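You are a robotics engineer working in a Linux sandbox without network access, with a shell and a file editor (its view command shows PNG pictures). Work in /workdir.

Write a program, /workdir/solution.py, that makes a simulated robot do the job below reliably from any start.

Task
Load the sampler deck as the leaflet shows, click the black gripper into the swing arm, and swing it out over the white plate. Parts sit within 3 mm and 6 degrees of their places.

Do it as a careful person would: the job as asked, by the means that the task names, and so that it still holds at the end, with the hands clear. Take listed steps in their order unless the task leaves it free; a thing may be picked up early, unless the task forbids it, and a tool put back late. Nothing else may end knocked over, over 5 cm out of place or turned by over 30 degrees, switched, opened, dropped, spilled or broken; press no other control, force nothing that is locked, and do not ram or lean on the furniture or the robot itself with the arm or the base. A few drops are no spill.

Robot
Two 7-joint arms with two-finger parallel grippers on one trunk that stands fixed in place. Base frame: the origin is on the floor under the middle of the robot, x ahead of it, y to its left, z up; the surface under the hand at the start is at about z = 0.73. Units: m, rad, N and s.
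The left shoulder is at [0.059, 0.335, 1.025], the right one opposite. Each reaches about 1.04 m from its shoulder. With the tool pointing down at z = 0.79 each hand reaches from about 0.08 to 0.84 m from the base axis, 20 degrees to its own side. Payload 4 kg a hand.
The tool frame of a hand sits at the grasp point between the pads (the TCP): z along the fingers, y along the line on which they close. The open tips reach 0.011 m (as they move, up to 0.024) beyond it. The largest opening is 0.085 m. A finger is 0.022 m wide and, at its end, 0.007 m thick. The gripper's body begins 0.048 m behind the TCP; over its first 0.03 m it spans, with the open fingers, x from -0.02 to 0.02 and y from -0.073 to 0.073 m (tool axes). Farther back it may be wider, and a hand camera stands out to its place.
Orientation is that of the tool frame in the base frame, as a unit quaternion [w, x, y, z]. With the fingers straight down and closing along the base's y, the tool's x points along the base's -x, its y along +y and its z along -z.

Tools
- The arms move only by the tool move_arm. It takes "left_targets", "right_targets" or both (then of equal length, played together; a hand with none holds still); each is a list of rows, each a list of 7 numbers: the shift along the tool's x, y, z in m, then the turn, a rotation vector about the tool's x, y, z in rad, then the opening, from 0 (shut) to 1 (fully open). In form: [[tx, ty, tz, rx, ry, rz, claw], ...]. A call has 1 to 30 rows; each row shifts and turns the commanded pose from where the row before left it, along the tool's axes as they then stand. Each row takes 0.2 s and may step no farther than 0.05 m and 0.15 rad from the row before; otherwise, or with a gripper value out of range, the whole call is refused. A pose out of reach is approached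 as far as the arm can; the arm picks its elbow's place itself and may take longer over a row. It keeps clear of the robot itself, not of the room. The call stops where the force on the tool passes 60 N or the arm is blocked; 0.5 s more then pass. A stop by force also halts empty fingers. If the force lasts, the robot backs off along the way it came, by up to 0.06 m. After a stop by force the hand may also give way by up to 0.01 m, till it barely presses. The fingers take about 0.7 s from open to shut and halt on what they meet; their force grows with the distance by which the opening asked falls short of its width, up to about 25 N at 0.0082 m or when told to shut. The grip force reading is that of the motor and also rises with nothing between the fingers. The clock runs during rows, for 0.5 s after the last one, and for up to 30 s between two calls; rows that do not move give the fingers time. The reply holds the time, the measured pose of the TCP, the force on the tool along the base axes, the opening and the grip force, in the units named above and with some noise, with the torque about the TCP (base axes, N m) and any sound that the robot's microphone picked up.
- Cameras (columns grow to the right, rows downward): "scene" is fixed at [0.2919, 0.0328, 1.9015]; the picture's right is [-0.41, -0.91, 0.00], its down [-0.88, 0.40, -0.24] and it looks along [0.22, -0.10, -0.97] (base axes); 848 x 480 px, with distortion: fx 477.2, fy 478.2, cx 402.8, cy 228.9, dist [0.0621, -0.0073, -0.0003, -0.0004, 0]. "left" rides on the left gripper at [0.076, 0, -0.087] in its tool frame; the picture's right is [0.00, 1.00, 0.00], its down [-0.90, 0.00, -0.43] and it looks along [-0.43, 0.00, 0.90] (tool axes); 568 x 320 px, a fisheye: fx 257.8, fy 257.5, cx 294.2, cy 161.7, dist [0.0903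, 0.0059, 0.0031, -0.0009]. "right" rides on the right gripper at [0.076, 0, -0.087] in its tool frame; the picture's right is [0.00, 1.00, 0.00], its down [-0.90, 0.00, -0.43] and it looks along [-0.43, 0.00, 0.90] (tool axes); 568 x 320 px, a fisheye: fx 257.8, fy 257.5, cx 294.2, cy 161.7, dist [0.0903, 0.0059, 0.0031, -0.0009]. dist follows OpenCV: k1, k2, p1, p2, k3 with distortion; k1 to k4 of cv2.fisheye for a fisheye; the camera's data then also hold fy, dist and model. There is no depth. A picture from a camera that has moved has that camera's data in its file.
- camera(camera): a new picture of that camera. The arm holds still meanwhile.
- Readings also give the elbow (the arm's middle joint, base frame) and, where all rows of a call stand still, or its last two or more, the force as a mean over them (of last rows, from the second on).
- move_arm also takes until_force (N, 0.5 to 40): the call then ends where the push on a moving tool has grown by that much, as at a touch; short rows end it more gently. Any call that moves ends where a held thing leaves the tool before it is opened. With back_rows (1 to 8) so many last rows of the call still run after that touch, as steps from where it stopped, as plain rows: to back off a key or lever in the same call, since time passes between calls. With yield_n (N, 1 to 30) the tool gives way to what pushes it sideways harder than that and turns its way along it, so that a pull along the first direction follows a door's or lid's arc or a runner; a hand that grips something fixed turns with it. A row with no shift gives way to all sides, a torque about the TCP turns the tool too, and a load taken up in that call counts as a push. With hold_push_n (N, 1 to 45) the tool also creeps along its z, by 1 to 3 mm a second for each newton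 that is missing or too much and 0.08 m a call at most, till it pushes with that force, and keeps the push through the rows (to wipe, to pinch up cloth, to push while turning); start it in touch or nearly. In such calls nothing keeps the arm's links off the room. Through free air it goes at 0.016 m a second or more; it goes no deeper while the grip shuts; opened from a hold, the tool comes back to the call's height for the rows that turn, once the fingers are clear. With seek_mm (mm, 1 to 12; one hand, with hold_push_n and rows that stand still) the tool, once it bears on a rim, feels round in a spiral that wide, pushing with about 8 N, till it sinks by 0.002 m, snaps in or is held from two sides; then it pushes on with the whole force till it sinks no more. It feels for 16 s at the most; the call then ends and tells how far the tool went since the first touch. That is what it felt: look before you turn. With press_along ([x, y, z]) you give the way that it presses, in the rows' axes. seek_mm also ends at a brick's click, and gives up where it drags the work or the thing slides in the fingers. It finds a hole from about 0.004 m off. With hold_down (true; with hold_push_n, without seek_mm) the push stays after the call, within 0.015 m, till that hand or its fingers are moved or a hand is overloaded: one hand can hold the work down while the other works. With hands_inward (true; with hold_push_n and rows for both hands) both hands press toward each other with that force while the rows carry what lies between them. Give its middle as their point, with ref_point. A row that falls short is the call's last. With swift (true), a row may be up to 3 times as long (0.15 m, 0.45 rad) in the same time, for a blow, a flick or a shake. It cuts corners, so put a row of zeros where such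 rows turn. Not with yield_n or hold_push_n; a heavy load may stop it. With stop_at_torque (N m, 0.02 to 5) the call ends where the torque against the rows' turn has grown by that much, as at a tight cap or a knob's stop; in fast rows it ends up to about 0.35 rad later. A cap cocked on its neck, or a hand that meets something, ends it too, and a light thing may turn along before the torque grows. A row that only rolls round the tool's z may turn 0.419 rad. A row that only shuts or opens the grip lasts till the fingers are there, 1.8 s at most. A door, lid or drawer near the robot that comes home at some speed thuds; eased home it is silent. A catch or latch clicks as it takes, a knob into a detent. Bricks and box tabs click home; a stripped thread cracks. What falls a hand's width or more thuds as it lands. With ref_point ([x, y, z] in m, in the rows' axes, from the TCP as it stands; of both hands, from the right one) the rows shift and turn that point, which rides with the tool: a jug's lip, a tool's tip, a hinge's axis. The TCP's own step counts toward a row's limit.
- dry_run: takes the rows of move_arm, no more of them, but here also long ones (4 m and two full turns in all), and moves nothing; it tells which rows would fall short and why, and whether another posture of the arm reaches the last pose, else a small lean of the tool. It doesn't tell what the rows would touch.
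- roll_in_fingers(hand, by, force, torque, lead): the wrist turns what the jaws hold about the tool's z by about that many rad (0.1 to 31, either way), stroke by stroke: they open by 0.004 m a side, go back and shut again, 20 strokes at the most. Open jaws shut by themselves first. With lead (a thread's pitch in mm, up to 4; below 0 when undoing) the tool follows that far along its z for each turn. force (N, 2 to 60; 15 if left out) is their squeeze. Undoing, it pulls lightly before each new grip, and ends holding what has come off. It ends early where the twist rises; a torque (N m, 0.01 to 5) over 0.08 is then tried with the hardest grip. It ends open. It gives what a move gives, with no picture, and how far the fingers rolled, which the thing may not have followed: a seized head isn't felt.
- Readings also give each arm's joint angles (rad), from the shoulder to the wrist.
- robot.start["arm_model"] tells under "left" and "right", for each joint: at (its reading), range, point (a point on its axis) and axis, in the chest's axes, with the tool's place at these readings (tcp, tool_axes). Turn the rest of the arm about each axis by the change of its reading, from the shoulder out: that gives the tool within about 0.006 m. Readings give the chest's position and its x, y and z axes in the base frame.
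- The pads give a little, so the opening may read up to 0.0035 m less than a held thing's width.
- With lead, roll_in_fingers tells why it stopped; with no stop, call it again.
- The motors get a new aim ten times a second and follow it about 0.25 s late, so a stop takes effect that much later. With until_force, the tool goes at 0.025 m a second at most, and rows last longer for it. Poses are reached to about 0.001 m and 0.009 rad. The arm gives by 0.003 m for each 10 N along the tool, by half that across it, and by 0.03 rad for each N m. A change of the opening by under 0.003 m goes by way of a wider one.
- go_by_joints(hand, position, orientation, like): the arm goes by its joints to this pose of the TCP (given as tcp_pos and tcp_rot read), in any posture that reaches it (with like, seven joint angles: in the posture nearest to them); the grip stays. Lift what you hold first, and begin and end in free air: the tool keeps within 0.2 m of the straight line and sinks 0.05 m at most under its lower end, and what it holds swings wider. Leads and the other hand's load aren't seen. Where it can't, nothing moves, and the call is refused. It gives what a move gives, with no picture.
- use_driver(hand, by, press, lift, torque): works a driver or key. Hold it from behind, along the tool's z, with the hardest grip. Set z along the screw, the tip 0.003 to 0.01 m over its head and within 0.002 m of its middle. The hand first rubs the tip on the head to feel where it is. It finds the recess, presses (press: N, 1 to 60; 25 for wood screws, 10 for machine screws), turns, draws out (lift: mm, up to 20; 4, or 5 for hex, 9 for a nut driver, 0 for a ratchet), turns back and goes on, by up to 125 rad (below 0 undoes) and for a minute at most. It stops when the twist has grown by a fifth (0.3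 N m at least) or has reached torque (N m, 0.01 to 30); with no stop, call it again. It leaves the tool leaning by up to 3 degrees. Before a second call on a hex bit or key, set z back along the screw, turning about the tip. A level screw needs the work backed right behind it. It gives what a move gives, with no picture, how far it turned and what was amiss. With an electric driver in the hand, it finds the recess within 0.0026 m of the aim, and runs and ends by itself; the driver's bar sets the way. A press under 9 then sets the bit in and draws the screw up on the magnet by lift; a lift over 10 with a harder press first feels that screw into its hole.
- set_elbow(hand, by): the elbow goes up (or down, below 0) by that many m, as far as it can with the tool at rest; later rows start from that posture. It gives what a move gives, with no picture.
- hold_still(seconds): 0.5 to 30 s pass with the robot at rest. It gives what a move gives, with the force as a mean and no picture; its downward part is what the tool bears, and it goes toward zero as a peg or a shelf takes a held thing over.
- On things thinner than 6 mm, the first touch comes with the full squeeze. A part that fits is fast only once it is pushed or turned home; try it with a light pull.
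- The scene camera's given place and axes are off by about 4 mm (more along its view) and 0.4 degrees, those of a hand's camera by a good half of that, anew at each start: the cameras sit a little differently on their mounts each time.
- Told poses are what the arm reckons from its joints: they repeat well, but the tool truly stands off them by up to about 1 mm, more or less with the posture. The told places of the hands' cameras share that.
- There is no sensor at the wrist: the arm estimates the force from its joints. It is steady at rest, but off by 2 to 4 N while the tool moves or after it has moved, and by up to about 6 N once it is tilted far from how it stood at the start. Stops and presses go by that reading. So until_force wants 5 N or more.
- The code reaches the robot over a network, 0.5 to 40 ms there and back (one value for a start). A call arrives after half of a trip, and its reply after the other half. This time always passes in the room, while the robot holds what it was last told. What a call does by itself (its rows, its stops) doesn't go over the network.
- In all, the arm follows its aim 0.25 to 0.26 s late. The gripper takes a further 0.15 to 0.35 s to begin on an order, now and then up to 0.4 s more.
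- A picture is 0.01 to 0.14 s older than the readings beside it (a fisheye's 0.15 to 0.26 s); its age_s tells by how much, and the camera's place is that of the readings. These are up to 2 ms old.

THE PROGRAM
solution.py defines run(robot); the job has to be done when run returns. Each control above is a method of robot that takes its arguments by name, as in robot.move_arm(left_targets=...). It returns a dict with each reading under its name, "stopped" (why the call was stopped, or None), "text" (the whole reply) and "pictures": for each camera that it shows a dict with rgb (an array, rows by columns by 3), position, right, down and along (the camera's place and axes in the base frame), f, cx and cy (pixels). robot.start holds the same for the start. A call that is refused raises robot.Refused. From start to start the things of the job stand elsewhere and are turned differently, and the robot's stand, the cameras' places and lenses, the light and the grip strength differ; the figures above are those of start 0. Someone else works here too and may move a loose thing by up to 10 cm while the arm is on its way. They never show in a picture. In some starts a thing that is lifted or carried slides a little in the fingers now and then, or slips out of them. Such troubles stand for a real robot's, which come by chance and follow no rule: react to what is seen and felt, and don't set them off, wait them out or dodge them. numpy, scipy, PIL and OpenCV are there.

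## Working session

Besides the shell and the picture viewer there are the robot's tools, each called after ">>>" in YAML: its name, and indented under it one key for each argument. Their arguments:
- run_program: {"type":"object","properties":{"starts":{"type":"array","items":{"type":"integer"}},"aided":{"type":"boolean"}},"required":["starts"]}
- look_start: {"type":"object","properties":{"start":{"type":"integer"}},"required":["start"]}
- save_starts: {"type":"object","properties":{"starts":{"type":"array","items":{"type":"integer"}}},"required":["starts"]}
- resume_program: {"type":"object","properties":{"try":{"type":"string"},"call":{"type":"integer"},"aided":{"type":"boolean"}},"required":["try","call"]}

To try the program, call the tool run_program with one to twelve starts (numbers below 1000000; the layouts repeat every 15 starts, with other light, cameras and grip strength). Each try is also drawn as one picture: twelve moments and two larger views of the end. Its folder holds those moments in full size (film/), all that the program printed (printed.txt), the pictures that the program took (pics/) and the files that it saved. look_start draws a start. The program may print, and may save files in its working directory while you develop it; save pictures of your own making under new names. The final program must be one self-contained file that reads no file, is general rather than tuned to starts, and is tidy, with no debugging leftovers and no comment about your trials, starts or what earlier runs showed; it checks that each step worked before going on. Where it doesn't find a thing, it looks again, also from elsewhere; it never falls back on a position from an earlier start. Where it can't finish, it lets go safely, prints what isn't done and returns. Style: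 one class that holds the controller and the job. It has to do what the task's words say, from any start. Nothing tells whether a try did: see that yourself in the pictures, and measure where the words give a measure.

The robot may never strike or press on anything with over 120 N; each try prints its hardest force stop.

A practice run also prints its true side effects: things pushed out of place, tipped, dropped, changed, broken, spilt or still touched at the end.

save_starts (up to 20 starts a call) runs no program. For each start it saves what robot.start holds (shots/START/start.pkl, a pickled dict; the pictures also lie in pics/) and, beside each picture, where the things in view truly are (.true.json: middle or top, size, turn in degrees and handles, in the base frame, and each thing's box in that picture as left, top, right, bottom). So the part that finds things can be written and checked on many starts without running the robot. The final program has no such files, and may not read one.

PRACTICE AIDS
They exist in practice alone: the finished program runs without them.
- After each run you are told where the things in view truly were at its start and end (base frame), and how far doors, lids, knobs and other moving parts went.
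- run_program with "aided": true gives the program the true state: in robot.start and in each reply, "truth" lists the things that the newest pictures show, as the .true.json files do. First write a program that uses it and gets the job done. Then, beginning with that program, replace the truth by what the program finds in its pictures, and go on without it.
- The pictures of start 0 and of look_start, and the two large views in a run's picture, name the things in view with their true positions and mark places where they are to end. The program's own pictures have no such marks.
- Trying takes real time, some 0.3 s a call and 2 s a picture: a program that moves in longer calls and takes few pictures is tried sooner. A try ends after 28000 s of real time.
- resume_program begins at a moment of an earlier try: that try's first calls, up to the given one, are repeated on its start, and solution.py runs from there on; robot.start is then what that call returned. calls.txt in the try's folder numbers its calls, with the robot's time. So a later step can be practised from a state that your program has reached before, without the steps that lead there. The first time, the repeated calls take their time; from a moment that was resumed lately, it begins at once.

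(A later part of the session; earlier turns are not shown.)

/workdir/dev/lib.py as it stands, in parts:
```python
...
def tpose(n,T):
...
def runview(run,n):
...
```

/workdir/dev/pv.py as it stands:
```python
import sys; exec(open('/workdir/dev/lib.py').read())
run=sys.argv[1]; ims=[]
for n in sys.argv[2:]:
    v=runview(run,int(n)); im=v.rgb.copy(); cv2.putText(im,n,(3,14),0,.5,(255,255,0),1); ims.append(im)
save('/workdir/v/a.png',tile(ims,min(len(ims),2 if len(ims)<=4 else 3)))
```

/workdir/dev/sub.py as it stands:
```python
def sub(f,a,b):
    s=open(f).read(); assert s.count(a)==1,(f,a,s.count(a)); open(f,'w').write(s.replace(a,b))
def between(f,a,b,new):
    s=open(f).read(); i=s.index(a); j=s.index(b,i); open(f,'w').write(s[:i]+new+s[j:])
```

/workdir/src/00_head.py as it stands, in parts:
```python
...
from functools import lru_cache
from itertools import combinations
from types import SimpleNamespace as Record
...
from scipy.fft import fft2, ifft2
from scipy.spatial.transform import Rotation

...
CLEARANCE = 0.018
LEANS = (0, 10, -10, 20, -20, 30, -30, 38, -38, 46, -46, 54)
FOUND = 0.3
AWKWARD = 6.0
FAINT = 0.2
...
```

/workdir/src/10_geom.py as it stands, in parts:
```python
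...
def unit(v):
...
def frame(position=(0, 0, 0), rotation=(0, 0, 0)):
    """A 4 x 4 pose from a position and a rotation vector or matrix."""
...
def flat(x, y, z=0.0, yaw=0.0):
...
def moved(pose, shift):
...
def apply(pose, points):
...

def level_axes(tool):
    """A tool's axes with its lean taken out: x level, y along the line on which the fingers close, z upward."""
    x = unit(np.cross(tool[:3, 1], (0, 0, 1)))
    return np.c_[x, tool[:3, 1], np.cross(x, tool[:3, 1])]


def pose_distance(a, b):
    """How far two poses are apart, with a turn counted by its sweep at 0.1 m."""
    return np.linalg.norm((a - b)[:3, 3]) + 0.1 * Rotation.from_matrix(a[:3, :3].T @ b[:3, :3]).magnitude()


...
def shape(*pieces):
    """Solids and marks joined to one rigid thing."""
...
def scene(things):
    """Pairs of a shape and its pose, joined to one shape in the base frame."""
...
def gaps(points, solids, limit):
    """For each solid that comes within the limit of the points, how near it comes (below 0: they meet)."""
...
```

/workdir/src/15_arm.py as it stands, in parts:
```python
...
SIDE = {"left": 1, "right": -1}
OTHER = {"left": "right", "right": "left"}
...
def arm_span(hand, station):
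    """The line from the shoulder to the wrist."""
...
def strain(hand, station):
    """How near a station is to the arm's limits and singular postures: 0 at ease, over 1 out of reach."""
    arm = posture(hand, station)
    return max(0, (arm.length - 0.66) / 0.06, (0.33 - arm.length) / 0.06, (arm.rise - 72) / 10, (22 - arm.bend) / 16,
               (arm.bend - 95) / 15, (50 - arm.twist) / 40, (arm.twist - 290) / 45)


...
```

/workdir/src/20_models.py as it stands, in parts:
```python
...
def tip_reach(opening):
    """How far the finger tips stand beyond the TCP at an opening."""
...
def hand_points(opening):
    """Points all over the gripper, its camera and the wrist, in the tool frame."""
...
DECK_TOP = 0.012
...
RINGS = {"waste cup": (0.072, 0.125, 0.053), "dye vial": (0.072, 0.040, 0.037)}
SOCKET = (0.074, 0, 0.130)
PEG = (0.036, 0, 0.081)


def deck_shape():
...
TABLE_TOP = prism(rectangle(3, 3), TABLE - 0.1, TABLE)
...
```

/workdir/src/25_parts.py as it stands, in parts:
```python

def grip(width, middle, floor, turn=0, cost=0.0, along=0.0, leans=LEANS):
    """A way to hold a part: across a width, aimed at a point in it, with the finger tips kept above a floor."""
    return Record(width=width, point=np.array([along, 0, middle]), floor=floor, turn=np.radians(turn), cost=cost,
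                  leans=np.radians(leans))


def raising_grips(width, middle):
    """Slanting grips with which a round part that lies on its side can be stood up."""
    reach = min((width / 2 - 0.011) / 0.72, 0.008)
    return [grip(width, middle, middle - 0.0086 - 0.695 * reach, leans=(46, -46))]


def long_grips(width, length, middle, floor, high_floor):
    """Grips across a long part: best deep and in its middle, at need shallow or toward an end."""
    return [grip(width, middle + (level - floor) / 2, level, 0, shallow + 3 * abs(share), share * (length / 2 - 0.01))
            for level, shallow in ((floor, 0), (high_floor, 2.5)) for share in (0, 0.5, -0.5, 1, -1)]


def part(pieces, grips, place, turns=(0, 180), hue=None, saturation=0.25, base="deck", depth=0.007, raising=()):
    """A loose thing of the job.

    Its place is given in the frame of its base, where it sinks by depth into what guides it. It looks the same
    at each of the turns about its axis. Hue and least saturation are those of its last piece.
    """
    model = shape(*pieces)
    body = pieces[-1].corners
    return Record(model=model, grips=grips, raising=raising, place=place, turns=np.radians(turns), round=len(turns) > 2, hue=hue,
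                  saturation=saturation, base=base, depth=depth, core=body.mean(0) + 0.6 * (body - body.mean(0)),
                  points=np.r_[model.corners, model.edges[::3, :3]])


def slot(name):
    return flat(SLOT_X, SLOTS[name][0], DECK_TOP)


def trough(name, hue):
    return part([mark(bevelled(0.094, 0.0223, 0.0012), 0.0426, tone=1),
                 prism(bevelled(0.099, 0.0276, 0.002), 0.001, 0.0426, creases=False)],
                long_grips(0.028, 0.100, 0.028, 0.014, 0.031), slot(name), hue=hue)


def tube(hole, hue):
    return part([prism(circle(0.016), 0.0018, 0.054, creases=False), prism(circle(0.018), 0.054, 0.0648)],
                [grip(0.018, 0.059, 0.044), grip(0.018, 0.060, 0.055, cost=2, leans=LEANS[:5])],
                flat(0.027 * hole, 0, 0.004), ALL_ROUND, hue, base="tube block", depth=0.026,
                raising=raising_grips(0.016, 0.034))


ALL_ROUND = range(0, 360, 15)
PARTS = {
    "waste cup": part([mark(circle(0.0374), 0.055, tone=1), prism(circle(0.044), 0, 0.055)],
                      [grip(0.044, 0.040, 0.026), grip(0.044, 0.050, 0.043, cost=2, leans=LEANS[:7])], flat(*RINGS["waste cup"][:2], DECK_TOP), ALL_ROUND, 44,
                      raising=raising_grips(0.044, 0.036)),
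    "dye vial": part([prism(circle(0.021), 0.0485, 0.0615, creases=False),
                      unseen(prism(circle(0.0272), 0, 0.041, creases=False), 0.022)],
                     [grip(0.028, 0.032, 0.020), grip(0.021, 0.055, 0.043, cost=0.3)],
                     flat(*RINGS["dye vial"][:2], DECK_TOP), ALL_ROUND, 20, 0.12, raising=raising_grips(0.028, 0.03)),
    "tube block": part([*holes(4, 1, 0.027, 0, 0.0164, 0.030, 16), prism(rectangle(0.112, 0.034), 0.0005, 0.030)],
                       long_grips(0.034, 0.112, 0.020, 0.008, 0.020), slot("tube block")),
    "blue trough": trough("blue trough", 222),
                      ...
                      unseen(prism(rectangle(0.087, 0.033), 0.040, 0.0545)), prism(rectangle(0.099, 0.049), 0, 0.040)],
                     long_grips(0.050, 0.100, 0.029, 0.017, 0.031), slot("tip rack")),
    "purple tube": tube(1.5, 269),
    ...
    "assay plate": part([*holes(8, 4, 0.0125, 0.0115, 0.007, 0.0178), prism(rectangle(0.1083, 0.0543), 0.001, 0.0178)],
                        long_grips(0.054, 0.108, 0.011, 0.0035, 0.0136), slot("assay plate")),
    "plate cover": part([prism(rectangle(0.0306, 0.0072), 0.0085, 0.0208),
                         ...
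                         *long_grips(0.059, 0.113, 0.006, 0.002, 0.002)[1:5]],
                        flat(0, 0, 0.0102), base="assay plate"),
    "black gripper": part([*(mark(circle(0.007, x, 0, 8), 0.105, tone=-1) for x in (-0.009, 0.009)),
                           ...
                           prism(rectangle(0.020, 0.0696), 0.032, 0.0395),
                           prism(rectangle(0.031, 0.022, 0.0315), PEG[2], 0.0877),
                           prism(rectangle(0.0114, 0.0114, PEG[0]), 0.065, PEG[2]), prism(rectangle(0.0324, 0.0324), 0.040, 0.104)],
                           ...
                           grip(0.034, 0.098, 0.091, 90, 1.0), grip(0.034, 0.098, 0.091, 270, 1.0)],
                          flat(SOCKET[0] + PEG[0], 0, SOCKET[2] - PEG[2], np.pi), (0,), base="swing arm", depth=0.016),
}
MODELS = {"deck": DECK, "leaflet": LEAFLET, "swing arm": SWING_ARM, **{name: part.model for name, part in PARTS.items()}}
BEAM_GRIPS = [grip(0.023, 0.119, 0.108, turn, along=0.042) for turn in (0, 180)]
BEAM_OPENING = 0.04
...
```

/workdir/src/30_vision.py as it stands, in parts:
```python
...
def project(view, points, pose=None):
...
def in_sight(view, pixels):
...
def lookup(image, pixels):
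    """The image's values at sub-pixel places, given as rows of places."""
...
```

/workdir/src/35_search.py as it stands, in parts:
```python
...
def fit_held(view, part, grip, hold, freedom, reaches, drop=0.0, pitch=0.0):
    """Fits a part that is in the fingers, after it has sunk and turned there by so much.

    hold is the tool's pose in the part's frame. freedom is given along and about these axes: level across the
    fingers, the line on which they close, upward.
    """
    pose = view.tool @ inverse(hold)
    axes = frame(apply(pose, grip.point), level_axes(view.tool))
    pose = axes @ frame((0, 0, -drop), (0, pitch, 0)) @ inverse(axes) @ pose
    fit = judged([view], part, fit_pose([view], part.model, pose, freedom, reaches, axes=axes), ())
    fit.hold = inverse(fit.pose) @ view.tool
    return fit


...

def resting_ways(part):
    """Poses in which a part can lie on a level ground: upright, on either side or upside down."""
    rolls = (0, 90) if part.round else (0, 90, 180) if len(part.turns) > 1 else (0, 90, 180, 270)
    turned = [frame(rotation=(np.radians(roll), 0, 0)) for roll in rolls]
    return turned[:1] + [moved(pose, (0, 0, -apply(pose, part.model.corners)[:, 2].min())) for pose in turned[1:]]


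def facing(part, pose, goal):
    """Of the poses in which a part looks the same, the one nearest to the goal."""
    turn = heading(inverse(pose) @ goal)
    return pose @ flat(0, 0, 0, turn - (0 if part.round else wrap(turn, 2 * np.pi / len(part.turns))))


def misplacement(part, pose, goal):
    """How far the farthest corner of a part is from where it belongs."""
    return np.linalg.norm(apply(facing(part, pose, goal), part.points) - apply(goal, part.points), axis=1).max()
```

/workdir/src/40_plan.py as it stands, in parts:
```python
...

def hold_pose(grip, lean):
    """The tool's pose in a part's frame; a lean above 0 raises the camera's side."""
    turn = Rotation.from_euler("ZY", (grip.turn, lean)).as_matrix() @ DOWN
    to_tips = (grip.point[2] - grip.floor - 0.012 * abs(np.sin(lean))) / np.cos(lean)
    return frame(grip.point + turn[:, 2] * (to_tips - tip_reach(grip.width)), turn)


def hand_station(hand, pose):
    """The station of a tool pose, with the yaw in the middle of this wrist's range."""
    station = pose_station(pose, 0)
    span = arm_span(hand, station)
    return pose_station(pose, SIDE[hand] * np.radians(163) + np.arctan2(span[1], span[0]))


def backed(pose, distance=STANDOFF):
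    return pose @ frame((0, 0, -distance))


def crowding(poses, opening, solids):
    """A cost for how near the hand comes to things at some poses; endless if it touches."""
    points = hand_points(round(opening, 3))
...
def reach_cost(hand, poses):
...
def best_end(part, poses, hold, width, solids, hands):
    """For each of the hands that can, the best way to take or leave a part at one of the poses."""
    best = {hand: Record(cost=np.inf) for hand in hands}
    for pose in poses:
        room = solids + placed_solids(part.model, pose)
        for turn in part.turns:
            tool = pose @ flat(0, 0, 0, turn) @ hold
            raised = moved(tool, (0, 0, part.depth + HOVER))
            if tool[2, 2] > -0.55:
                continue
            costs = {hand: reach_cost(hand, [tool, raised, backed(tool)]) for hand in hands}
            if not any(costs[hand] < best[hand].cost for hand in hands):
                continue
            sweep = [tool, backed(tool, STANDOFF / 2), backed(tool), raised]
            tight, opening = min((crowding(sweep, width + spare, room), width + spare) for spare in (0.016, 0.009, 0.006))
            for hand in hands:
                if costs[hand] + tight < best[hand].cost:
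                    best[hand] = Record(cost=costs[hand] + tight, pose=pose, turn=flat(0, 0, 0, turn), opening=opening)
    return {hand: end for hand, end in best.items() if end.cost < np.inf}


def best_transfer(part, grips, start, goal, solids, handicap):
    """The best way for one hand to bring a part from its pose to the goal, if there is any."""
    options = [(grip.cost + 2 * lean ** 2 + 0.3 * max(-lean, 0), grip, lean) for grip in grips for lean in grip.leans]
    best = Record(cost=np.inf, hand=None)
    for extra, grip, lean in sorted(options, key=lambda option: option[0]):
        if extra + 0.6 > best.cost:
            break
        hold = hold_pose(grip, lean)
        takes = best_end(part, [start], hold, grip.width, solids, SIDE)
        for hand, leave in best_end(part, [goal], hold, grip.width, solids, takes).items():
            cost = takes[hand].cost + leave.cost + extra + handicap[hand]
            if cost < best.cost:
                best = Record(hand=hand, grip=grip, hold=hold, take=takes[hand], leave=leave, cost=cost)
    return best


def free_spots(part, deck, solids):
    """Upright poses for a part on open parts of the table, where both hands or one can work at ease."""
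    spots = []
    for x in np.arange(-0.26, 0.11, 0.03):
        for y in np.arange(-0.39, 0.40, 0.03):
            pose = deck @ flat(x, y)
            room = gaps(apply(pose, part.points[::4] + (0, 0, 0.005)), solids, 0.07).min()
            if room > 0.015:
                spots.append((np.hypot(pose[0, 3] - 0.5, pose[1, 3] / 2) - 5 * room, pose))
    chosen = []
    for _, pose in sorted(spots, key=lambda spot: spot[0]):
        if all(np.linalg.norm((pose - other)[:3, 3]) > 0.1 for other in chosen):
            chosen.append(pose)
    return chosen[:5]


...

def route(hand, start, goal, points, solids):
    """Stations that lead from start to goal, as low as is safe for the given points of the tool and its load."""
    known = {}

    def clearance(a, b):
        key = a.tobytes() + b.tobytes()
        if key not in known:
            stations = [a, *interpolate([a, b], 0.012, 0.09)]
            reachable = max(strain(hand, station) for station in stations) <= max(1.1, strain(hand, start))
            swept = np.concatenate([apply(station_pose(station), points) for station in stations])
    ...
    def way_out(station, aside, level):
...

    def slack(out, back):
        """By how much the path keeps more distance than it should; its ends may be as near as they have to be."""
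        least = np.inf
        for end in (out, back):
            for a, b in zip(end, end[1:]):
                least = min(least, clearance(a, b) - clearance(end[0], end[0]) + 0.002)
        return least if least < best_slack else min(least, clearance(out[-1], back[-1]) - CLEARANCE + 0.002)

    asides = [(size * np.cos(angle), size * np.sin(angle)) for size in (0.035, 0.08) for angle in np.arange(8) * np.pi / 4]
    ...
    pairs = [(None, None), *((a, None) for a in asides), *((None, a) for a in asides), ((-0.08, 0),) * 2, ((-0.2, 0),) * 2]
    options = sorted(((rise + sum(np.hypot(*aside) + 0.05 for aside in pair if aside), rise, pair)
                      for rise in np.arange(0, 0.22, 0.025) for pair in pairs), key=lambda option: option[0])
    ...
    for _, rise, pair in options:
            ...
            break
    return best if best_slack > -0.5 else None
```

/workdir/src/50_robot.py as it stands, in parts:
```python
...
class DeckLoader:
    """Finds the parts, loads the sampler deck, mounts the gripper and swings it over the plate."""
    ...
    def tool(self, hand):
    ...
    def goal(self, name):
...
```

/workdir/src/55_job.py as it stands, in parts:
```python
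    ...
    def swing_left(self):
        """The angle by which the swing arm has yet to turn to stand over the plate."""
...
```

```bash
cd /workdir && cat dev/t9.py; python - <<'E'
exec(open('/workdir/dev/lib.py').read())
v=runview('018_start40',75); d=DeckLoader.__new__(DeckLoader); d.poses=v.d['poses']
arm=d.poses['swing arm']; angle=d.swing_left()
carried = scene([(MODELS[name], d.poses[name]) for name in ("swing arm", "black gripper")]).solids
solids=d.solids("swing arm", "black gripper")
for g in BEAM_GRIPS:
  for lean in g.leans:
    poses = [arm @ flat(0, 0, 0, turn) @ hold_pose(g, lean) for turn in np.linspace(0, angle-0.015, 19)]
    ends = [backed(poses[0]), backed(poses[-1])]
    pts=hand_points(0.04)
    print(round(np.degrees(g.turn)),round(np.degrees(lean)),'gap', [int(1000*gaps(apply(p,pts),solids,0.03).min()) for p in poses[::3]+ends],int(1000*gaps(apply(poses[0],pts),carried,0.03).min()),[round(max(strain(h,hand_station(h,p)) for p in poses+ends),2) for h in SIDE])
E
```

```text
from lib import *
names=[n for n in PARTS if any(k in n for k in sys.argv[1].split(','))]; N=int(sys.argv[2]); rng=np.random.default_rng(1); bad=[]
for s in map(int,sys.argv[3:]):
    d=loadset(s); P={n:tpose(n,d.truth) for n in PARTS}; T=d.truth['deck leaflet']
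    P['deck']=d.deck; P['swing arm']=d.deck@flat(*PIVOT,0,-np.pi/2)
    fixed=[(m,d.deck@p) for m,p in FIXTURES]+[(LEAFLET,flat(*T['centre'][:2],TABLE,np.radians(T['yaw']+90))@flat(-.0965,0)),(DECK,d.deck),(SWING_ARM,P['swing arm'])]
    for n,p in PARTS.items():
        goal=P[p.base]@p.place
        if n in names:
            solids=scene(fixed+[(PARTS[k].model,P[k]) for k in PARTS if k!=n]).solids; out=f'{s} {n}:'; t=time.time()
            for i in range(N):
                while 1:
                    a=rng.uniform(0,7); r=rng.uniform(.04,.1)*(i>0); pose=moved(P[n],(r*np.cos(a),r*np.sin(a),0))
                    if i==0 or gaps(apply(pose,np.r_[p.points,p.model.edges[:,:3]]+(0,0,.003)),solids,.01).min()>.004: break
                q=plan_transfer(p,pose,goal,d.deck,solids,{'left':0,'right':0})
                if q.hand: out+=f" {'' if q.final else 'R'}{q.hand[0]}{[i for i,g in enumerate(p.grips) if g is q.grip][0]}{np.degrees(np.arccos(min(1,-q.hold[2,2])))*np.sign(q.hold[2,0]):+.0f}:{q.cost:.0f}"
                else: out+=' NONE(%.2f,%.2f,%d)'%(*(inverse(d.deck)@pose)[:2,3],np.degrees(heading(pose))); bad.append((s,n,pose,dict(P)))
            print(out,'%.0fs'%(time.time()-t),flush=True)
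        P[n]=goal
pickle.dump(bad,open(f'/tmp/bad{sys.argv[3]}.pkl','wb'))
0 0 gap [19, 19, 19, 19, 19, 19, 19, 30, 30] 7 [np.float64(5.3), np.float64(1.16)]
0 10 gap [18, 18, 18, 18, 18, 18, 18, 30, 30] 7 [np.float64(6.07), np.float64(1.17)]
0 -10 gap [19, 19, 19, 19, 19, 19, 19, 30, 30] 7 [np.float64(5.16), np.float64(1.59)]
0 20 gap [18, 18, 18, 18, 18, 18, 18, 30, 30] 7 [np.float64(6.83), np.float64(1.23)]
0 -20 gap [18, 18, 18, 18, 18, 18, 18, 30, 30] 7 [np.float64(5.96), np.float64(2.6)]
0 30 gap [18, 18, 18, 18, 18, 18, 18, 30, 30] 5 [np.float64(7.55), np.float64(1.33)]
0 -30 gap [16, 16, 16, 16, 16, 16, 16, 30, 30] 6 [np.float64(6.72), np.float64(3.52)]
0 38 gap [19, 19, 19, 19, 19, 19, 19, 30, 30] 1 [np.float64(8.09), np.float64(1.45)]
0 -38 gap [15, 15, 15, 15, 15, 15, 15, 30, 30] 3 [np.float64(7.29), np.float64(4.2)]
0 46 gap [20, 20, 20, 20, 20, 20, 20, 30, 30] 0 [np.float64(8.59), np.float64(2.42)]
0 -46 gap [14, 14, 14, 14, 14, 14, 14, 30, 29] 2 [np.float64(7.82), np.float64(4.82)]
0 54 gap [22, 22, 22, 22, 22, 22, 22, 30, 30] -3 [np.float64(9.04), np.float64(3.5)]
180 0 gap [19, 19, 19, 19, 19, 19, 19, 30, 30] 7 [np.float64(5.3), np.float64(1.63)]
180 10 gap [19, 19, 19, 19, 19, 19, 19, 30, 30] 7 [np.float64(5.16), np.float64(1.61)]
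180 -10 gap [18, 18, 18, 18, 18, 18, 18, 30, 30] 7 [np.float64(6.07), np.float64(1.71)]
180 20 gap [18, 18, 18, 18, 18, 18, 18, 30, 30] 7 [np.float64(5.96), np.float64(2.6)]
180 -20 gap [18, 18, 18, 18, 18, 18, 18, 30, 30] 7 [np.float64(6.83), np.float64(1.67)]
180 30 gap [16, 16, 16, 16, 16, 16, 16, 30, 30] 6 [np.float64(6.72), np.float64(3.52)]
180 -30 gap [18, 18, 18, 18, 18, 18, 18, 30, 30] 5 [np.float64(7.55), np.float64(2.05)]
180 38 gap [15, 15, 15, 15, 15, 15, 15, 30, 30] 3 [np.float64(7.29), np.float64(4.2)]
180 -38 gap [19, 19, 19, 19, 19, 19, 19, 30, 30] 1 [np.float64(8.09), np.float64(3.55)]
180 46 gap [14, 14, 14, 14, 14, 14, 14, 30, 30] 2 [np.float64(7.82), np.float64(4.82)]
180 -46 gap [20, 20, 20, 20, 20, 20, 20, 30, 30] 0 [np.float64(8.59), np.float64(5.45)]
180 54 gap [13, 13, 13, 13, 13, 6, 5, 30, 8] 1 [np.float64(8.29), np.float64(5.37)]
```

```bash
cd /workdir && python dev/pv.py 018_start45 82 83 84 85 86 && cp v/a.png v/b.png && awk '/===== plate cover/,0' runs/018_start45/log.txt | cut -c1-150
```

```text
[268 464s] ===== plate cover right w 0.032 turn 90 lean -10 cost 3.9 [48.0, 48.0]
[270 471s] take  v82 [-0.2, -1.1, 0.0] [0.0, 0.0, 0.3] agr 0.46 m 0.46 n128 TRUE-est [0, 1, 0] tilt 0
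[273 477s] grip F[0.5, -0.8, 1.8] op0.0319 g43.7
[274 477s] held  v83 [-0.1, 0.2, -0.5] [-0.0, 0.3, -0.0] agr 0.19 m 0.19 n99 TRUE-est [0, 0, 0] tilt 0
[274 477s] note plate cover SETBACK it is not in the fingers as it should be
[282 494s] astray plate cover m 0.60 [647.6, -463.4, 755.7] up 0.12 TRUE-est [33, 152, -16] tilt 0
```

View /workdir/v/b.png

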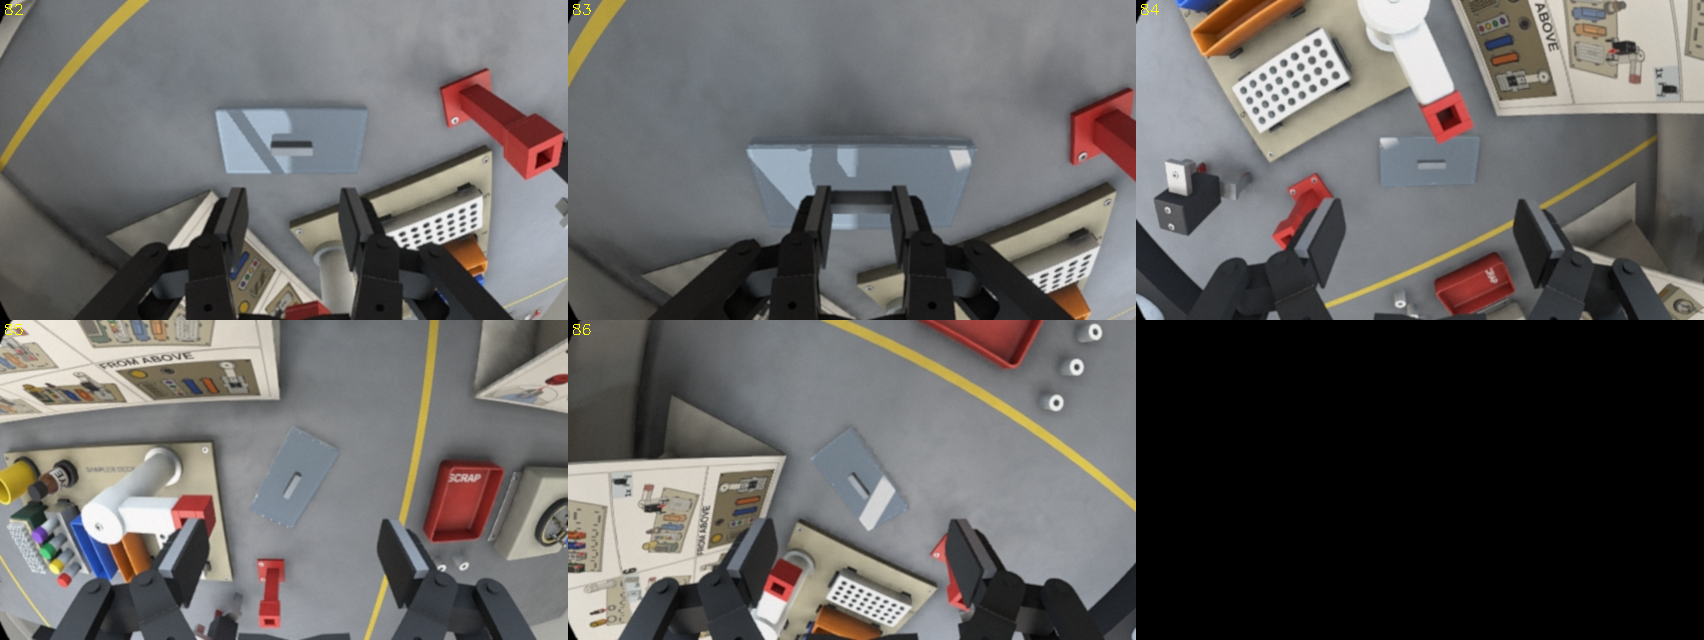

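```bash
cd /workdir
python - <<'E'
exec(open('/workdir/dev/lib.py').read())
P=PARTS['plate cover']; rows=[]
for run in sorted(glob.glob('/workdir/runs/01[5-8]_*')):
    run=os.path.basename(run); H=[];S=[];V=[]
    T=runview(run,16).d['truth']
    if 'plate cover' not in T: print(run,'no truth'); continue
    pose=tpose('plate cover',T); w=runview(run,17); 
    for n in range(17,200):
        if not os.path.exists(f'/workdir/runs/{run}/v{n:03}.pkl'): break
        v=runview(run,n); t=v.d['fresh'].get('plate cover')
        if not t or t['tilt']>3: continue
        pose=moved(tpose('plate cover',v.d['fresh']),(0,0,t['centre'][2]-0.741))
        if np.linalg.norm(pose[:3,3]-v.pose[:3,3])>0.4: continue
        px=project(v,apply(pose,P.core)); ok=in_sight(v,px)
        c=np.float32(lookup(v.image,px[None])/v.white/255); h,s,val=cv2.cvtColor(c,cv2.COLOR_RGB2HSV)[0].T
        H+=list(h[ok]);S+=list(s[ok]);V+=list(val[ok])
    if H: print(run,len(H),np.percentile(H,[10,25,50,75,90]).round(),np.percentile(S,[10,25,50,90]).round(2),np.percentile(V,[10,50,90]).round(2))
v=runview('018_start41',32); d=DeckLoader.__new__(DeckLoader); d.poses=v.d['poses']
E
grep -E "^(7[4-9]|8[0-3]) " runs/018_start41/joints.txt | cut -c1-230
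```

```text
015_start1 273 [ 97. 201. 206. 208. 211.] [0.06 0.08 0.11 0.13] [0.45 0.51 0.62]
015_start4 354 [ 37. 200. 206. 208. 209.] [0.05 0.07 0.11 0.13] [0.49 0.6  0.77]
016_start5 294 [197. 201. 204. 206. 208.] [0.05 0.07 0.08 0.1 ] [0.77 0.86 0.94]
016_start6 423 [200. 204. 206. 208. 208.] [0.07 0.1  0.11 0.12] [0.59 0.68 0.81]
016_start7 709 [202. 206. 208. 210. 214.] [0.05 0.09 0.11 0.13] [0.62 0.75 0.9 ]
016_start8 361 [200. 204. 207. 209. 211.] [0.06 0.08 0.1  0.11] [0.56 0.67 0.81]
017_start39 381 [ 40. 203. 208. 210. 210.] [0.06 0.09 0.11 0.13] [0.7  0.8  0.91]
017_start41 76 [205. 206. 207. 209. 308.] [0.02 0.08 0.1  0.1 ] [0.54 0.6  0.97]
017_start42 378 [191. 203. 206. 207. 209.] [0.05 0.08 0.1  0.11] [0.65 0.76 0.89]
017_start43 320 [ 37. 200. 206. 209. 210.] [0.06 0.09 0.11 0.13] [0.68 0.75 0.91]
017_start44 420 [169. 204. 208. 210. 211.] [0.05 0.08 0.1  0.11] [0.68 0.78 0.95]
018_start40 126 [197. 203. 206. 208. 210.] [0.06 0.08 0.1  0.13] [0.56 0.66 0.82]
018_start41 2 [48. 49. 50. 51. 52.] [0.05 0.05 0.05 0.05] [0.77 0.79 0.81]
018_start45 211 [ 85. 203. 205. 206. 207.] [0.06 0.09 0.11 0.12] [0.49 0.55 0.76]
018_start46 52 [  3. 204. 206. 209. 212.] [0.07 0.09 0.1  0.69] [0.54 0.63 0.68]
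018_start47 338 [199. 202. 205. 208. 210.] [0.02 0.05 0.07 0.12] [0.62 0.76 0.91]
018_start48 16 [204. 207. 208. 211. 211.] [0.08 0.09 0.09 0.1 ] [0.58 0.62 0.65]
75 move_arm [0.4112, 0.5603, 0.9998] [0.024, 0.375, 0.853, 1.667, -0.302, 1.234, 0.897] [0.2189, 0.3341, 1.414] [0.2941, -0.0485, 0.8376] [0.653, 0.473, -0.297, 2.07, 0.236, 0.623, 0.475] [0.2141, -0.2191, 1.4001]
76 move_arm [0.4112, 0.5603, 0.9998] [0.024, 0.375, 0.853, 1.667, -0.302, 1.234, 0.899] [0.2189, 0.3341, 1.414] [0.2934, -0.049, 0.9078] [0.597, 0.335, -0.356, 1.977, 0.157, 0.848, 0.546] [0.176, -0.2581, 1.4232]
77 move_arm [0.4111, 0.5603, 0.9998] [0.024, 0.375, 0.853, 1.667, -0.302, 1.234, 0.899] [0.2189, 0.3341, 1.414] [0.2822, -0.0006, 0.9149] [0.935, 0.332, -0.206, 1.951, 0.311, 0.819, -0.202] [0.1448, -0.2239, 1.4229]
79 move_arm [0.4112, 0.5603, 0.9997] [0.024, 0.375, 0.853, 1.667, -0.302, 1.234, 0.897] [0.2189, 0.3341, 1.414] [0.3447, -0.0486, 0.9139] [0.785, 0.37, 0.014, 1.864, -0.009, 0.906, -0.768] [0.171, -0.226, 1.4172]
81 move_arm [0.4112, 0.5603, 0.9998] [0.024, 0.375, 0.853, 1.667, -0.302, 1.234, 0.897] [0.2189, 0.3341, 1.414] [0.2818, -0.0971, 0.9149] [1.173, 0.148, 0.262, 2.208, 0.157, 0.689, -2.166] [0.0901, -0.2731, 1.4411]
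83 move_arm [0.4112, 0.5603, 0.9998] [0.023, 0.375, 0.853, 1.667, -0.302, 1.234, 0.897] [0.2189, 0.3341, 1.414] [0.2818, -0.0971, 0.9149] [1.173, 0.148, 0.262, 2.208, 0.157, 0.689, -2.166] [0.0901, -0.2731, 1.4411]
```

```bash
cd /workdir && cp -r src /tmp/src_018 && python - <<'E'
exec(open('dev/sub.py').read())
# ---- head
sub('src/00_head.py','from scipy.spatial.transform','from scipy.spatial import ConvexHull\nfrom scipy.spatial.transform')
sub('src/00_head.py','FOUND = 0.3\n','CRUISE = 0.89\nFOUND = 0.3\n')
# ---- geometry
between('src/10_geom.py','def level_axes','def pose_distance','''def level_axes(across):
    """Axes with y along a line on which fingers close, x level and z upward."""
    x = unit(np.cross(across, (0, 0, 1)))
    return np.c_[x, across, np.cross(x, across)]


''')
# ---- arm
sub('src/15_arm.py','''    return max(0, (arm.length - 0.66) / 0.06, (0.33 - arm.length) / 0.06, (arm.rise - 72) / 10, (22 - arm.bend) / 16,
               (arm.bend - 95) / 15, (50 - arm.twist) / 40, (arm.twist - 290) / 45)''','''    to_other_shoulder = np.linalg.norm(arm_span(OTHER[hand], station))
    return max(0, (arm.length - 0.66) / 0.06, (0.33 - arm.length) / 0.06, (arm.rise - 72) / 10, (22 - arm.bend) / 16,
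               (arm.bend - 95) / 15, (50 - arm.twist) / 40, (arm.twist - 290) / 45, (0.42 - to_other_shoulder) / 0.1)''')
# ---- parts
between('src/25_parts.py','\n\ndef grip(','def slot(','''

def grip(width, middle, floor, turn=0, cost=0.0, along=0.0, leans=LEANS):
    """A way to hold a part: across a width, aimed at a point in it, with the finger tips kept above a floor."""
    return Record(width=width, aim=flat(along, 0, middle, np.radians(turn)), depth=middle - floor, cost=cost,
                  leans=np.radians(leans))


def long_grips(width, length, middle, floor, high_floor):
    """Grips across a long part: best deep and in its middle, at need shallow or toward an end."""
    return [grip(width, middle + (level - floor) / 2, level, 0, shallow + 3 * abs(share), share * (length / 2 - 0.01))
            for level, shallow in ((floor, 0), (high_floor, 2.5)) for share in (0, 0.5, -0.5, 1, -1)]


def handle(width, axis, z, x=0.0):
    """A place at which a toppled part can be gripped along one of its axes."""
    return Record(width=width, axis=np.eye(3)[axis], point=np.array([x, 0, z]))


def box_handles(length, width, height):
    return [handle(size, axis, height / 2, end * (length / 2 - 0.018))
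            for axis, size in ((1, width), (2, height)) for end in (0, 1, -1)]


def part(pieces, grips, handles, place, turns=(0, 180), hue=None, saturation=0.25, base="deck", depth=0.007):
    """A loose thing of the job.

    Its place is given in the frame of its base, where it sinks by depth into what guides it. It looks the same
    at each of the turns about its axis. Hue and least saturation are those of its last piece.
    """
    model = shape(*pieces)
    body = pieces[-1].corners
    return Record(model=model, grips=grips, handles=handles, place=place, turns=np.radians(turns), round=len(turns) > 2,
                  hue=hue, saturation=saturation, base=base, depth=depth,
                  core=body.mean(0) + 0.6 * (body - body.mean(0)), points=np.r_[model.corners, model.edges[::3, :3]])


''')
f='src/25_parts.py'
sub(f,'long_grips(0.028, 0.100, 0.028, 0.014, 0.031), slot(name), hue=hue)','long_grips(0.028, 0.100, 0.028, 0.014, 0.031), box_handles(0.100, 0.028, 0.043), slot(name), hue=hue)')
sub(f,'''                flat(0.027 * hole, 0, 0.004), ALL_ROUND, hue, base="tube block", depth=0.026,
                raising=raising_grips(0.016, 0.034))''','''                [handle(0.016, 0, 0.034)], flat(0.027 * hole, 0, 0.004), ALL_ROUND, hue, base="tube block", depth=0.026)''')
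sub(f,'''leans=LEANS[:7])], flat(*RINGS["waste cup"][:2], DECK_TOP), ALL_ROUND, 44,
                      raising=raising_grips(0.044, 0.036)),''','''leans=LEANS[:7])],
                      [handle(0.044, 0, 0.030)], flat(*RINGS["waste cup"][:2], DECK_TOP), ALL_ROUND, 44),''')
sub(f,'''                     flat(*RINGS["dye vial"][:2], DECK_TOP), ALL_ROUND, 20, 0.12, raising=raising_grips(0.028, 0.03)),''','''                     [handle(0.028, 0, 0.027)], flat(*RINGS["dye vial"][:2], DECK_TOP), ALL_ROUND, 20, 0.12),''')
sub(f,'0.008, 0.020), slot("tube block")),','0.008, 0.020), box_handles(0.112, 0.034, 0.030),\n                       slot("tube block")),')
sub(f,'0.017, 0.031), slot("tip rack")),','0.017, 0.031), box_handles(0.100, 0.050, 0.055), slot("tip rack")),')
sub(f,'0.0035, 0.0136), slot("assay plate")),','0.0035, 0.0136), box_handles(0.108, 0.054, 0.018),\n                        slot("assay plate")),')
sub(f,'''                        flat(0, 0, 0.0102), base="assay plate"),''','''                        [], flat(0, 0, 0.0102), hue=206, saturation=0.05, base="assay plate"),''')
sub(f,'''                          flat(SOCKET[0] + PEG[0]''','''                          [handle(0.034, 0, 0.052), handle(0.034, 1, 0.062), handle(0.034, 1, 0.084)],
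                          flat(SOCKET[0] + PEG[0]''')
sub(f,'PEG[2], 0.0877),','PEG[2], PEG_ARM_TOP),')
sub('src/20_models.py','PEG = (0.036, 0, 0.081)\n','PEG = (0.036, 0, 0.081)\nPEG_ARM_TOP = 0.0877\n')
# ---- search
f='src/35_search.py'
sub(f,'frame(apply(pose, grip.point), level_axes(view.tool))','frame((pose @ grip.aim)[:3, 3], level_axes(view.tool[:3, 1]))')
between(f,'def resting_ways','def facing','''def resting_ways(part):
    """Poses in which a part can rest on a level ground, upright first; its weight is taken to lie in its middle."""
    middle = part.points.mean(0)
    if part.round:
        ups = [(0, 1, 0), (0, 0, -1)]
    else:
        planes = ConvexHull(part.model.corners).equations
        feet = middle - (planes @ np.r_[middle, 1])[:, None] * planes[:, :3]
        ups = -planes[(feet @ planes[:, :3].T + planes[:, 3]).max(1) < 1e-6, :3]
    rests = [np.eye(4)]
    for up in ups:
        if all((rest @ flat(0, 0, 0, turn))[2, :3] @ up < 0.98 for rest in rests for turn in part.turns):
            axis = unit(np.cross(up, (0, 0, 1))) if up[2] > -0.999 else np.eye(3)[0]
            pose = frame(rotation=axis * np.arccos(np.clip(up[2], -1, 1)))
            rests.append(moved(pose, -np.r_[apply(pose, middle)[:2], apply(pose, part.model.corners)[:, 2].min()]))
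    return rests


def stands(pose):
    return pose[2, 2] > 0.9


''')
# ---- plan
f='src/40_plan.py'
between(f,'def hold_pose','def hand_station','''def hold_pose(grip, lean):
    """The tool's pose in a part's frame; a lean above 0 raises the camera's side."""
    to_tips = (grip.depth - 0.012 * abs(np.sin(lean))) / np.cos(lean)
    return grip.aim @ frame(rotation=(0, lean + np.pi, 0)) @ frame((0, 0, to_tips - tip_reach(grip.width)))


def toppled_grips(part, pose):
    """Grips for a part that doesn't stand upright, by those of its handles that lie level."""
    ground = apply(pose, part.model.corners)[:, 2].min()
    grips = []
    for place in part.handles:
        point, across = apply(pose, place.point), pose[:3, :3] @ place.axis
        depth = min(point[2] - ground - 0.002 - abs(across[2]) * (place.width / 2 + 0.015), 0.018)
        if abs(across[2]) < 0.2 and depth > 0.003:
            grips += [Record(width=place.width, aim=inverse(pose) @ frame(point, level_axes(side * across)), depth=depth,
                             cost=0.0, leans=np.radians((*LEANS, -LEANS[-1]))) for side in (1, -1)]
    return grips


''')
sub(f,'if tool[2, 2] > -0.55:','if tool[2, 2] > -0.55 or abs(tool[2, 1]) > 0.2:')
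sub(f,'''def best_transfer(part, grips, start, goal, solids, handicap):
    """The best way for one hand to bring a part from its pose to the goal, if there is any."""''','''def best_transfer(part, grips, start, goals, solids, handicap):
    """The best way for one hand to bring a part from its pose to one of the goals, if there is any."""''')
sub(f,'''        takes = best_end(part, [start], hold, grip.width, solids, SIDE)
        for hand, leave in best_end(part, [goal], hold, grip.width, solids, takes).items():''','''        takes = best_end(part, [start], hold, grip.width, solids, SIDE)
        for hand, leave in best_end(part, goals, hold, grip.width, solids, takes).items():''')
sub(f,'''    best = Record(cost=np.inf, hand=None)
    for extra''','''    best = Record(cost=np.inf, hand=None, final=False)
    for extra''')
sub(f,'leave=leave, cost=cost)','leave=leave, cost=cost, final=False)')
between(f,'def free_spots','def route','''def free_spots(part, deck, solids, rest=np.eye(4), yaws=(0, 45, -45)):
    """Poses for a part on open parts of the table, where both hands or one can work at ease; the best come first."""
    def room(pose, limit):
        return gaps(apply(pose, part.points[::2]) + (0, 0, 0.005), solids, limit).min()

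    spots = [deck @ flat(x, y) for x in np.arange(-0.26, 0.11, 0.03) for y in np.arange(-0.39, 0.40, 0.03)]
    rated = [(room(spot @ rest, 0.07), spot) for spot in spots]
    chosen = []
    for gap, spot in sorted(rated, key=lambda pair: np.hypot(pair[1][0, 3] - 0.5, pair[1][1, 3] / 2) - 5 * pair[0]):
        if gap > 0.015 and all(np.linalg.norm((spot - other)[:3, 3]) > 0.1 for other in chosen):
            chosen.append(spot)
    yaws = [0] if part.round and stands(rest) else np.radians(yaws)
    poses = [spot @ flat(0, 0, 0, yaw) @ rest for spot in chosen[:5] for yaw in yaws]
    return [pose for pose in poses if room(pose, 0.02) > 0.01]


def plan_transfer(part, start, goal, deck, solids, handicap):
    """A transfer straight to the goal or, where that is awkward, to a free spot from which it goes better."""
    room = solids + [TABLE_TOP]
    best = best_transfer(part, part.grips, start, [goal], room, handicap)
    best.final = True
    for spot in free_spots(part, deck, solids) if best.cost > AWKWARD else ():
        if not best.final and np.linalg.norm((spot - best.leave.pose)[:3, 3]) > 0.01:
            break
        first = best_transfer(part, part.grips, start, [spot], room, handicap)
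        if first.cost + 1 < best.cost:
            first.cost += 1 + max(best_transfer(part, part.grips, spot, [goal], room, handicap).cost - 4, 0)
            best = min(best, first, key=lambda plan: plan.cost)
    return best


def way_up(part, pose):
    """The shortest series of ways to rest that leads from a toppled part's pose to upright, one grip for each turn."""
    def one_grip(a, b):
        return a[2, :3] @ b[2, :3] > -0.3 and any(np.abs(np.array([a, b])[:, 2, :3] @ place.axis).max() < 0.2
                                                  for place in part.handles)

    upright, *rests = resting_ways(part)
    own = max(rests, key=lambda rest: max((rest @ flat(0, 0, 0, turn))[2, :3] @ pose[2, :3] for turn in part.turns))
    ways = [[own, *between, upright] for count in range(3) for between in permutations(rests, count)]
    return next((way for way in ways if all(map(one_grip, way, way[1:]))), [])


def plan_raising(part, start, deck, solids, handicap):
    """A transfer that turns a toppled part toward upright or, failing that, lays it where that is easier."""
    way, grips = way_up(part, start), toppled_grips(part, start)
    plan = Record(hand=None)
    for index in (1, 0) if way else ():
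        rest, yaws = way[index], np.arange(0, 360, 45)
        if not stands(rest):
            next_top = rest[:3, :3] @ way[index + 1][2, :3]
            yaws = 180 - np.degrees(np.arctan2(next_top[1], next_top[0])) + np.array([0, 35, -35, 70, -70])
        plan = best_transfer(part, grips, start, free_spots(part, deck, solids, rest, yaws), solids + [TABLE_TOP], handicap)
        if plan.hand:
            break
    return plan


def plan_press(pose, solids, handicap):
    """The best hand and its tool's pose for pressing on the gripper, with the finger tips' lowest edge over its peg."""
    options = []
    for turn in np.arange(4) * np.pi / 2:
        for lean in np.radians(LEANS[:7]):
            hold = (flat(PEG[0], 0, PEG_ARM_TOP + 0.004, turn) @ frame(rotation=(0, lean + np.pi, 0))
                    @ frame((0.011 * np.sign(lean), 0, -tip_reach(0))))
            options += [Record(hand=hand, tool=pose @ hold, cost=end.cost + 4 * lean ** 2 + handicap[hand])
                        for hand, end in best_end(PARTS["black gripper"], [pose], hold, 0, solids, SIDE).items()]
    return min(options, key=lambda option: option.cost, default=None)


def plan_swing(arm, angle, solids, carried, handicap):
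    """The best hand and its tool's poses for turning the swing arm by its beam through an angle."""
    options = []
    for grip in BEAM_GRIPS:
        for lean in grip.leans:
            poses = [arm @ flat(0, 0, 0, turn) @ hold_pose(grip, lean) for turn in np.linspace(0, angle, 19)]
            ends = [backed(poses[0]), backed(poses[-1])]
            cost = crowding(poses[::3] + ends, BEAM_OPENING, solids) + crowding([poses[0], ends[0]], BEAM_OPENING, carried)
            for hand in SIDE:
                yaws = [hand_station(hand, pose)[3] for pose in (poses[0], poses[-1])]
                if abs(yaws[1] - yaws[0]) < np.pi:
                    options.append(Record(hand=hand, poses=poses,
                                          cost=cost + 2 * lean ** 2 + reach_cost(hand, poses) + handicap[hand]))
    return min(options, key=lambda option: option.cost)


''')
sub('src/00_head.py','import combinations','import combinations, permutations')
between(f,'def route','    known = {}','''def route(hand, start, goal, points, solids, height):
    """Stations from start to goal that are safe for the points of the tool and its load, crossing near a height."""
''')
sub(f,'''    def slack(out, back):
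        """By how much the path keeps more distance than it should; its ends may be as near as they have to be."""
        least = np.inf
        for end in (out, back):
            for a, b in zip(end, end[1:]):
                least = min(least, clearance(a, b) - clearance(end[0], end[0]) + 0.002)
        return least if least < best_slack else min(least, clearance(out[-1], back[-1]) - CLEARANCE + 0.002)
''','''    def crossing(a, b):
        """Straight across, or in a bow where that would come too near the shoulder."""
        middle = (a + b) / 2
        return [a, b] if clearance(a, b) > -2 else [a, np.r_[max(middle[0], 0.47), middle[1:]], b]

    def slack(stations, wanted):
        """By how much a stretch keeps more distance than is wanted."""
        return min(map(clearance, stations, stations[1:])) - wanted + 0.002
''')
between(f,'    options = sorted(((rise','    return best if best_slack','''    levels = min(start[2], goal[2]) + np.arange(0, 0.22, 0.025)
    options = sorted(((abs(level - height) + sum(np.hypot(*aside) + 0.05 for aside in pair if aside), level, pair)
                      for level in levels for pair in pairs), key=lambda option: option[0])
    best, best_slack = None, -np.inf
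    for _, level, pair in options:
        out, back = (way_out(end, aside, level) for end, aside in zip((start, goal), pair))
        margin = min(slack(end, clearance(end[0], end[0])) for end in (out, back))
        if margin > best_slack:
            across = crossing(out[-1], back[-1])
            margin = min(margin, slack(across, CLEARANCE))
            if margin > best_slack:
                best, best_slack = out[1:] + across[1:-1] + back[::-1], margin
        if best_slack >= 0:
            break
''')
E
python - <<'E'
exec(open('/workdir/dev/lib.py').read())
old={}; exec(''.join(open(f).read() for f in sorted(glob.glob('/tmp/src_018/*.py'))),old)
print(max(np.abs(hold_pose(g,l)-old['hold_pose'](h,l)).max() for n in PARTS for g,h in zip(PARTS[n].grips,old['PARTS'][n].grips) for l in g.leans))
for n in ('waste cup','tube block','blue trough','tip rack','red tube','assay plate','plate cover','black gripper'):
    P=PARTS[n]; print(n, P.points.mean(0))
    for r in resting_ways(P)[1:]: print('   up',r[2,:3].round(2),'tilt %.0f'%np.degrees(np.arccos(r[2,2])),'h %.3f'%apply(r,P.points.mean(0))[2],'way',[w[2,:3].round(1).tolist() for w in way_up(P,r)[1:]],len(toppled_grips(P,r)))
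E
```

```text
4.440892098500626e-16
waste cup [-0.     -0.      0.0287]
   up [0. 1. 0.] tilt 90 h 0.022 way [[0.0, 0.0, 1.0]] 2
   up [ 0.  0. -1.] tilt 180 h 0.026 way [[0.0, 1.0, 0.0], [0.0, 0.0, 1.0]] 2
tube block [-0.0006  0.0002  0.0189]
   up [-1.  0.  0.] tilt 90 h 0.057 way [[0.0, 0.0, 1.0]] 12
   up [-0.  1.  0.] tilt 90 h 0.017 way [[-1.0, 0.0, 0.0], [0.0, 0.0, 1.0]] 6
   up [ 0.  0. -1.] tilt 180 h 0.011 way [[-1.0, 0.0, 0.0], [0.0, 0.0, 1.0]] 6
blue trough [0.0006 0.0001 0.0258]
   up [-0. -1.  0.] tilt 90 h 0.014 way [[1.0, 0.0, 0.0], [0.0, 0.0, 1.0]] 6
   up [1. 0. 0.] tilt 90 h 0.050 way [[0.0, 0.0, 1.0]] 12
   up [ 0.  0. -1.] tilt 180 h 0.017 way [[1.0, 0.0, 0.0], [0.0, 0.0, 1.0]] 6
tip rack [0.0001 0.0001 0.0394]
   up [-0.  1.  0.] tilt 90 h 0.025 way [[1.0, 0.0, 0.0], [0.0, 0.0, 1.0]] 6
   up [1. 0. 0.] tilt 90 h 0.050 way [[0.0, 0.0, 1.0]] 12
   up [-0.    0.88 -0.48] tilt 119 h 0.022 way [] 0
   up [ 0.  0. -1.] tilt 180 h 0.015 way [[1.0, 0.0, 0.0], [0.0, 0.0, 1.0]] 6
red tube [-0.      0.      0.0377]
   up [0. 1. 0.] tilt 90 h 0.009 way [[0.0, 0.0, 1.0]] 2
   up [ 0.  0. -1.] tilt 180 h 0.027 way [[0.0, 1.0, 0.0], [0.0, 0.0, 1.0]] 2
assay plate [0.0002 0.0002 0.0141]
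   up [-1.  0.  0.] tilt 90 h 0.054 way [[0.0, 0.0, 1.0]] 12
   up [-0.  1.  0.] tilt 90 h 0.027 way [[-1.0, 0.0, 0.0], [0.0, 0.0, 1.0]] 6
   up [ 0.  0. -1.] tilt 180 h 0.004 way [[-1.0, 0.0, 0.0], [0.0, 0.0, 1.0]] 6
plate cover [-0.0002  0.0001  0.0066]
   up [-0. -1.  0.] tilt 90 h 0.030 way [] 0
   up [-0.    0.43 -0.9 ] tilt 155 h 0.014 way [] 0
   up [-1.  0.  0.] tilt 90 h 0.057 way [] 0
   up [ 0.  0. -1.] tilt 180 h 0.014 way [] 0
black gripper [ 0.0082 -0.0002  0.0534]
   up [-0.28  0.93 -0.24] tilt 104 h 0.029 way [] 0
   up [-0.28 -0.93 -0.24] tilt 104 h 0.030 way [] 0
   up [-0.61  0.79  0.08] tilt 86 h 0.030 way [] 0
   up [-0.61 -0.79  0.08] tilt 86 h 0.030 way [] 0
   up [1. 0. 0.] tilt 90 h 0.024 way [[0.0, 0.0, 1.0]] 4
   up [ 0.  0. -1.] tilt 180 h 0.051 way [[1.0, 0.0, 0.0], [0.0, 0.0, 1.0]] 6
   up [-0.47  0.   -0.88] tilt 152 h 0.048 way [[-0.9, 0.0, 0.5], [0.0, 0.0, 1.0]] 4
   up [-0.    0.96 -0.28] tilt 106 h 0.029 way [[0.0, 0.0, 1.0]] 2
   up [-0.88  0.    0.47] tilt 62 h 0.024 way [[0.0, 0.0, 1.0]] 4
   up [-0.   -0.96 -0.28] tilt 106 h 0.030 way [[0.0, 0.0, 1.0]] 2
```

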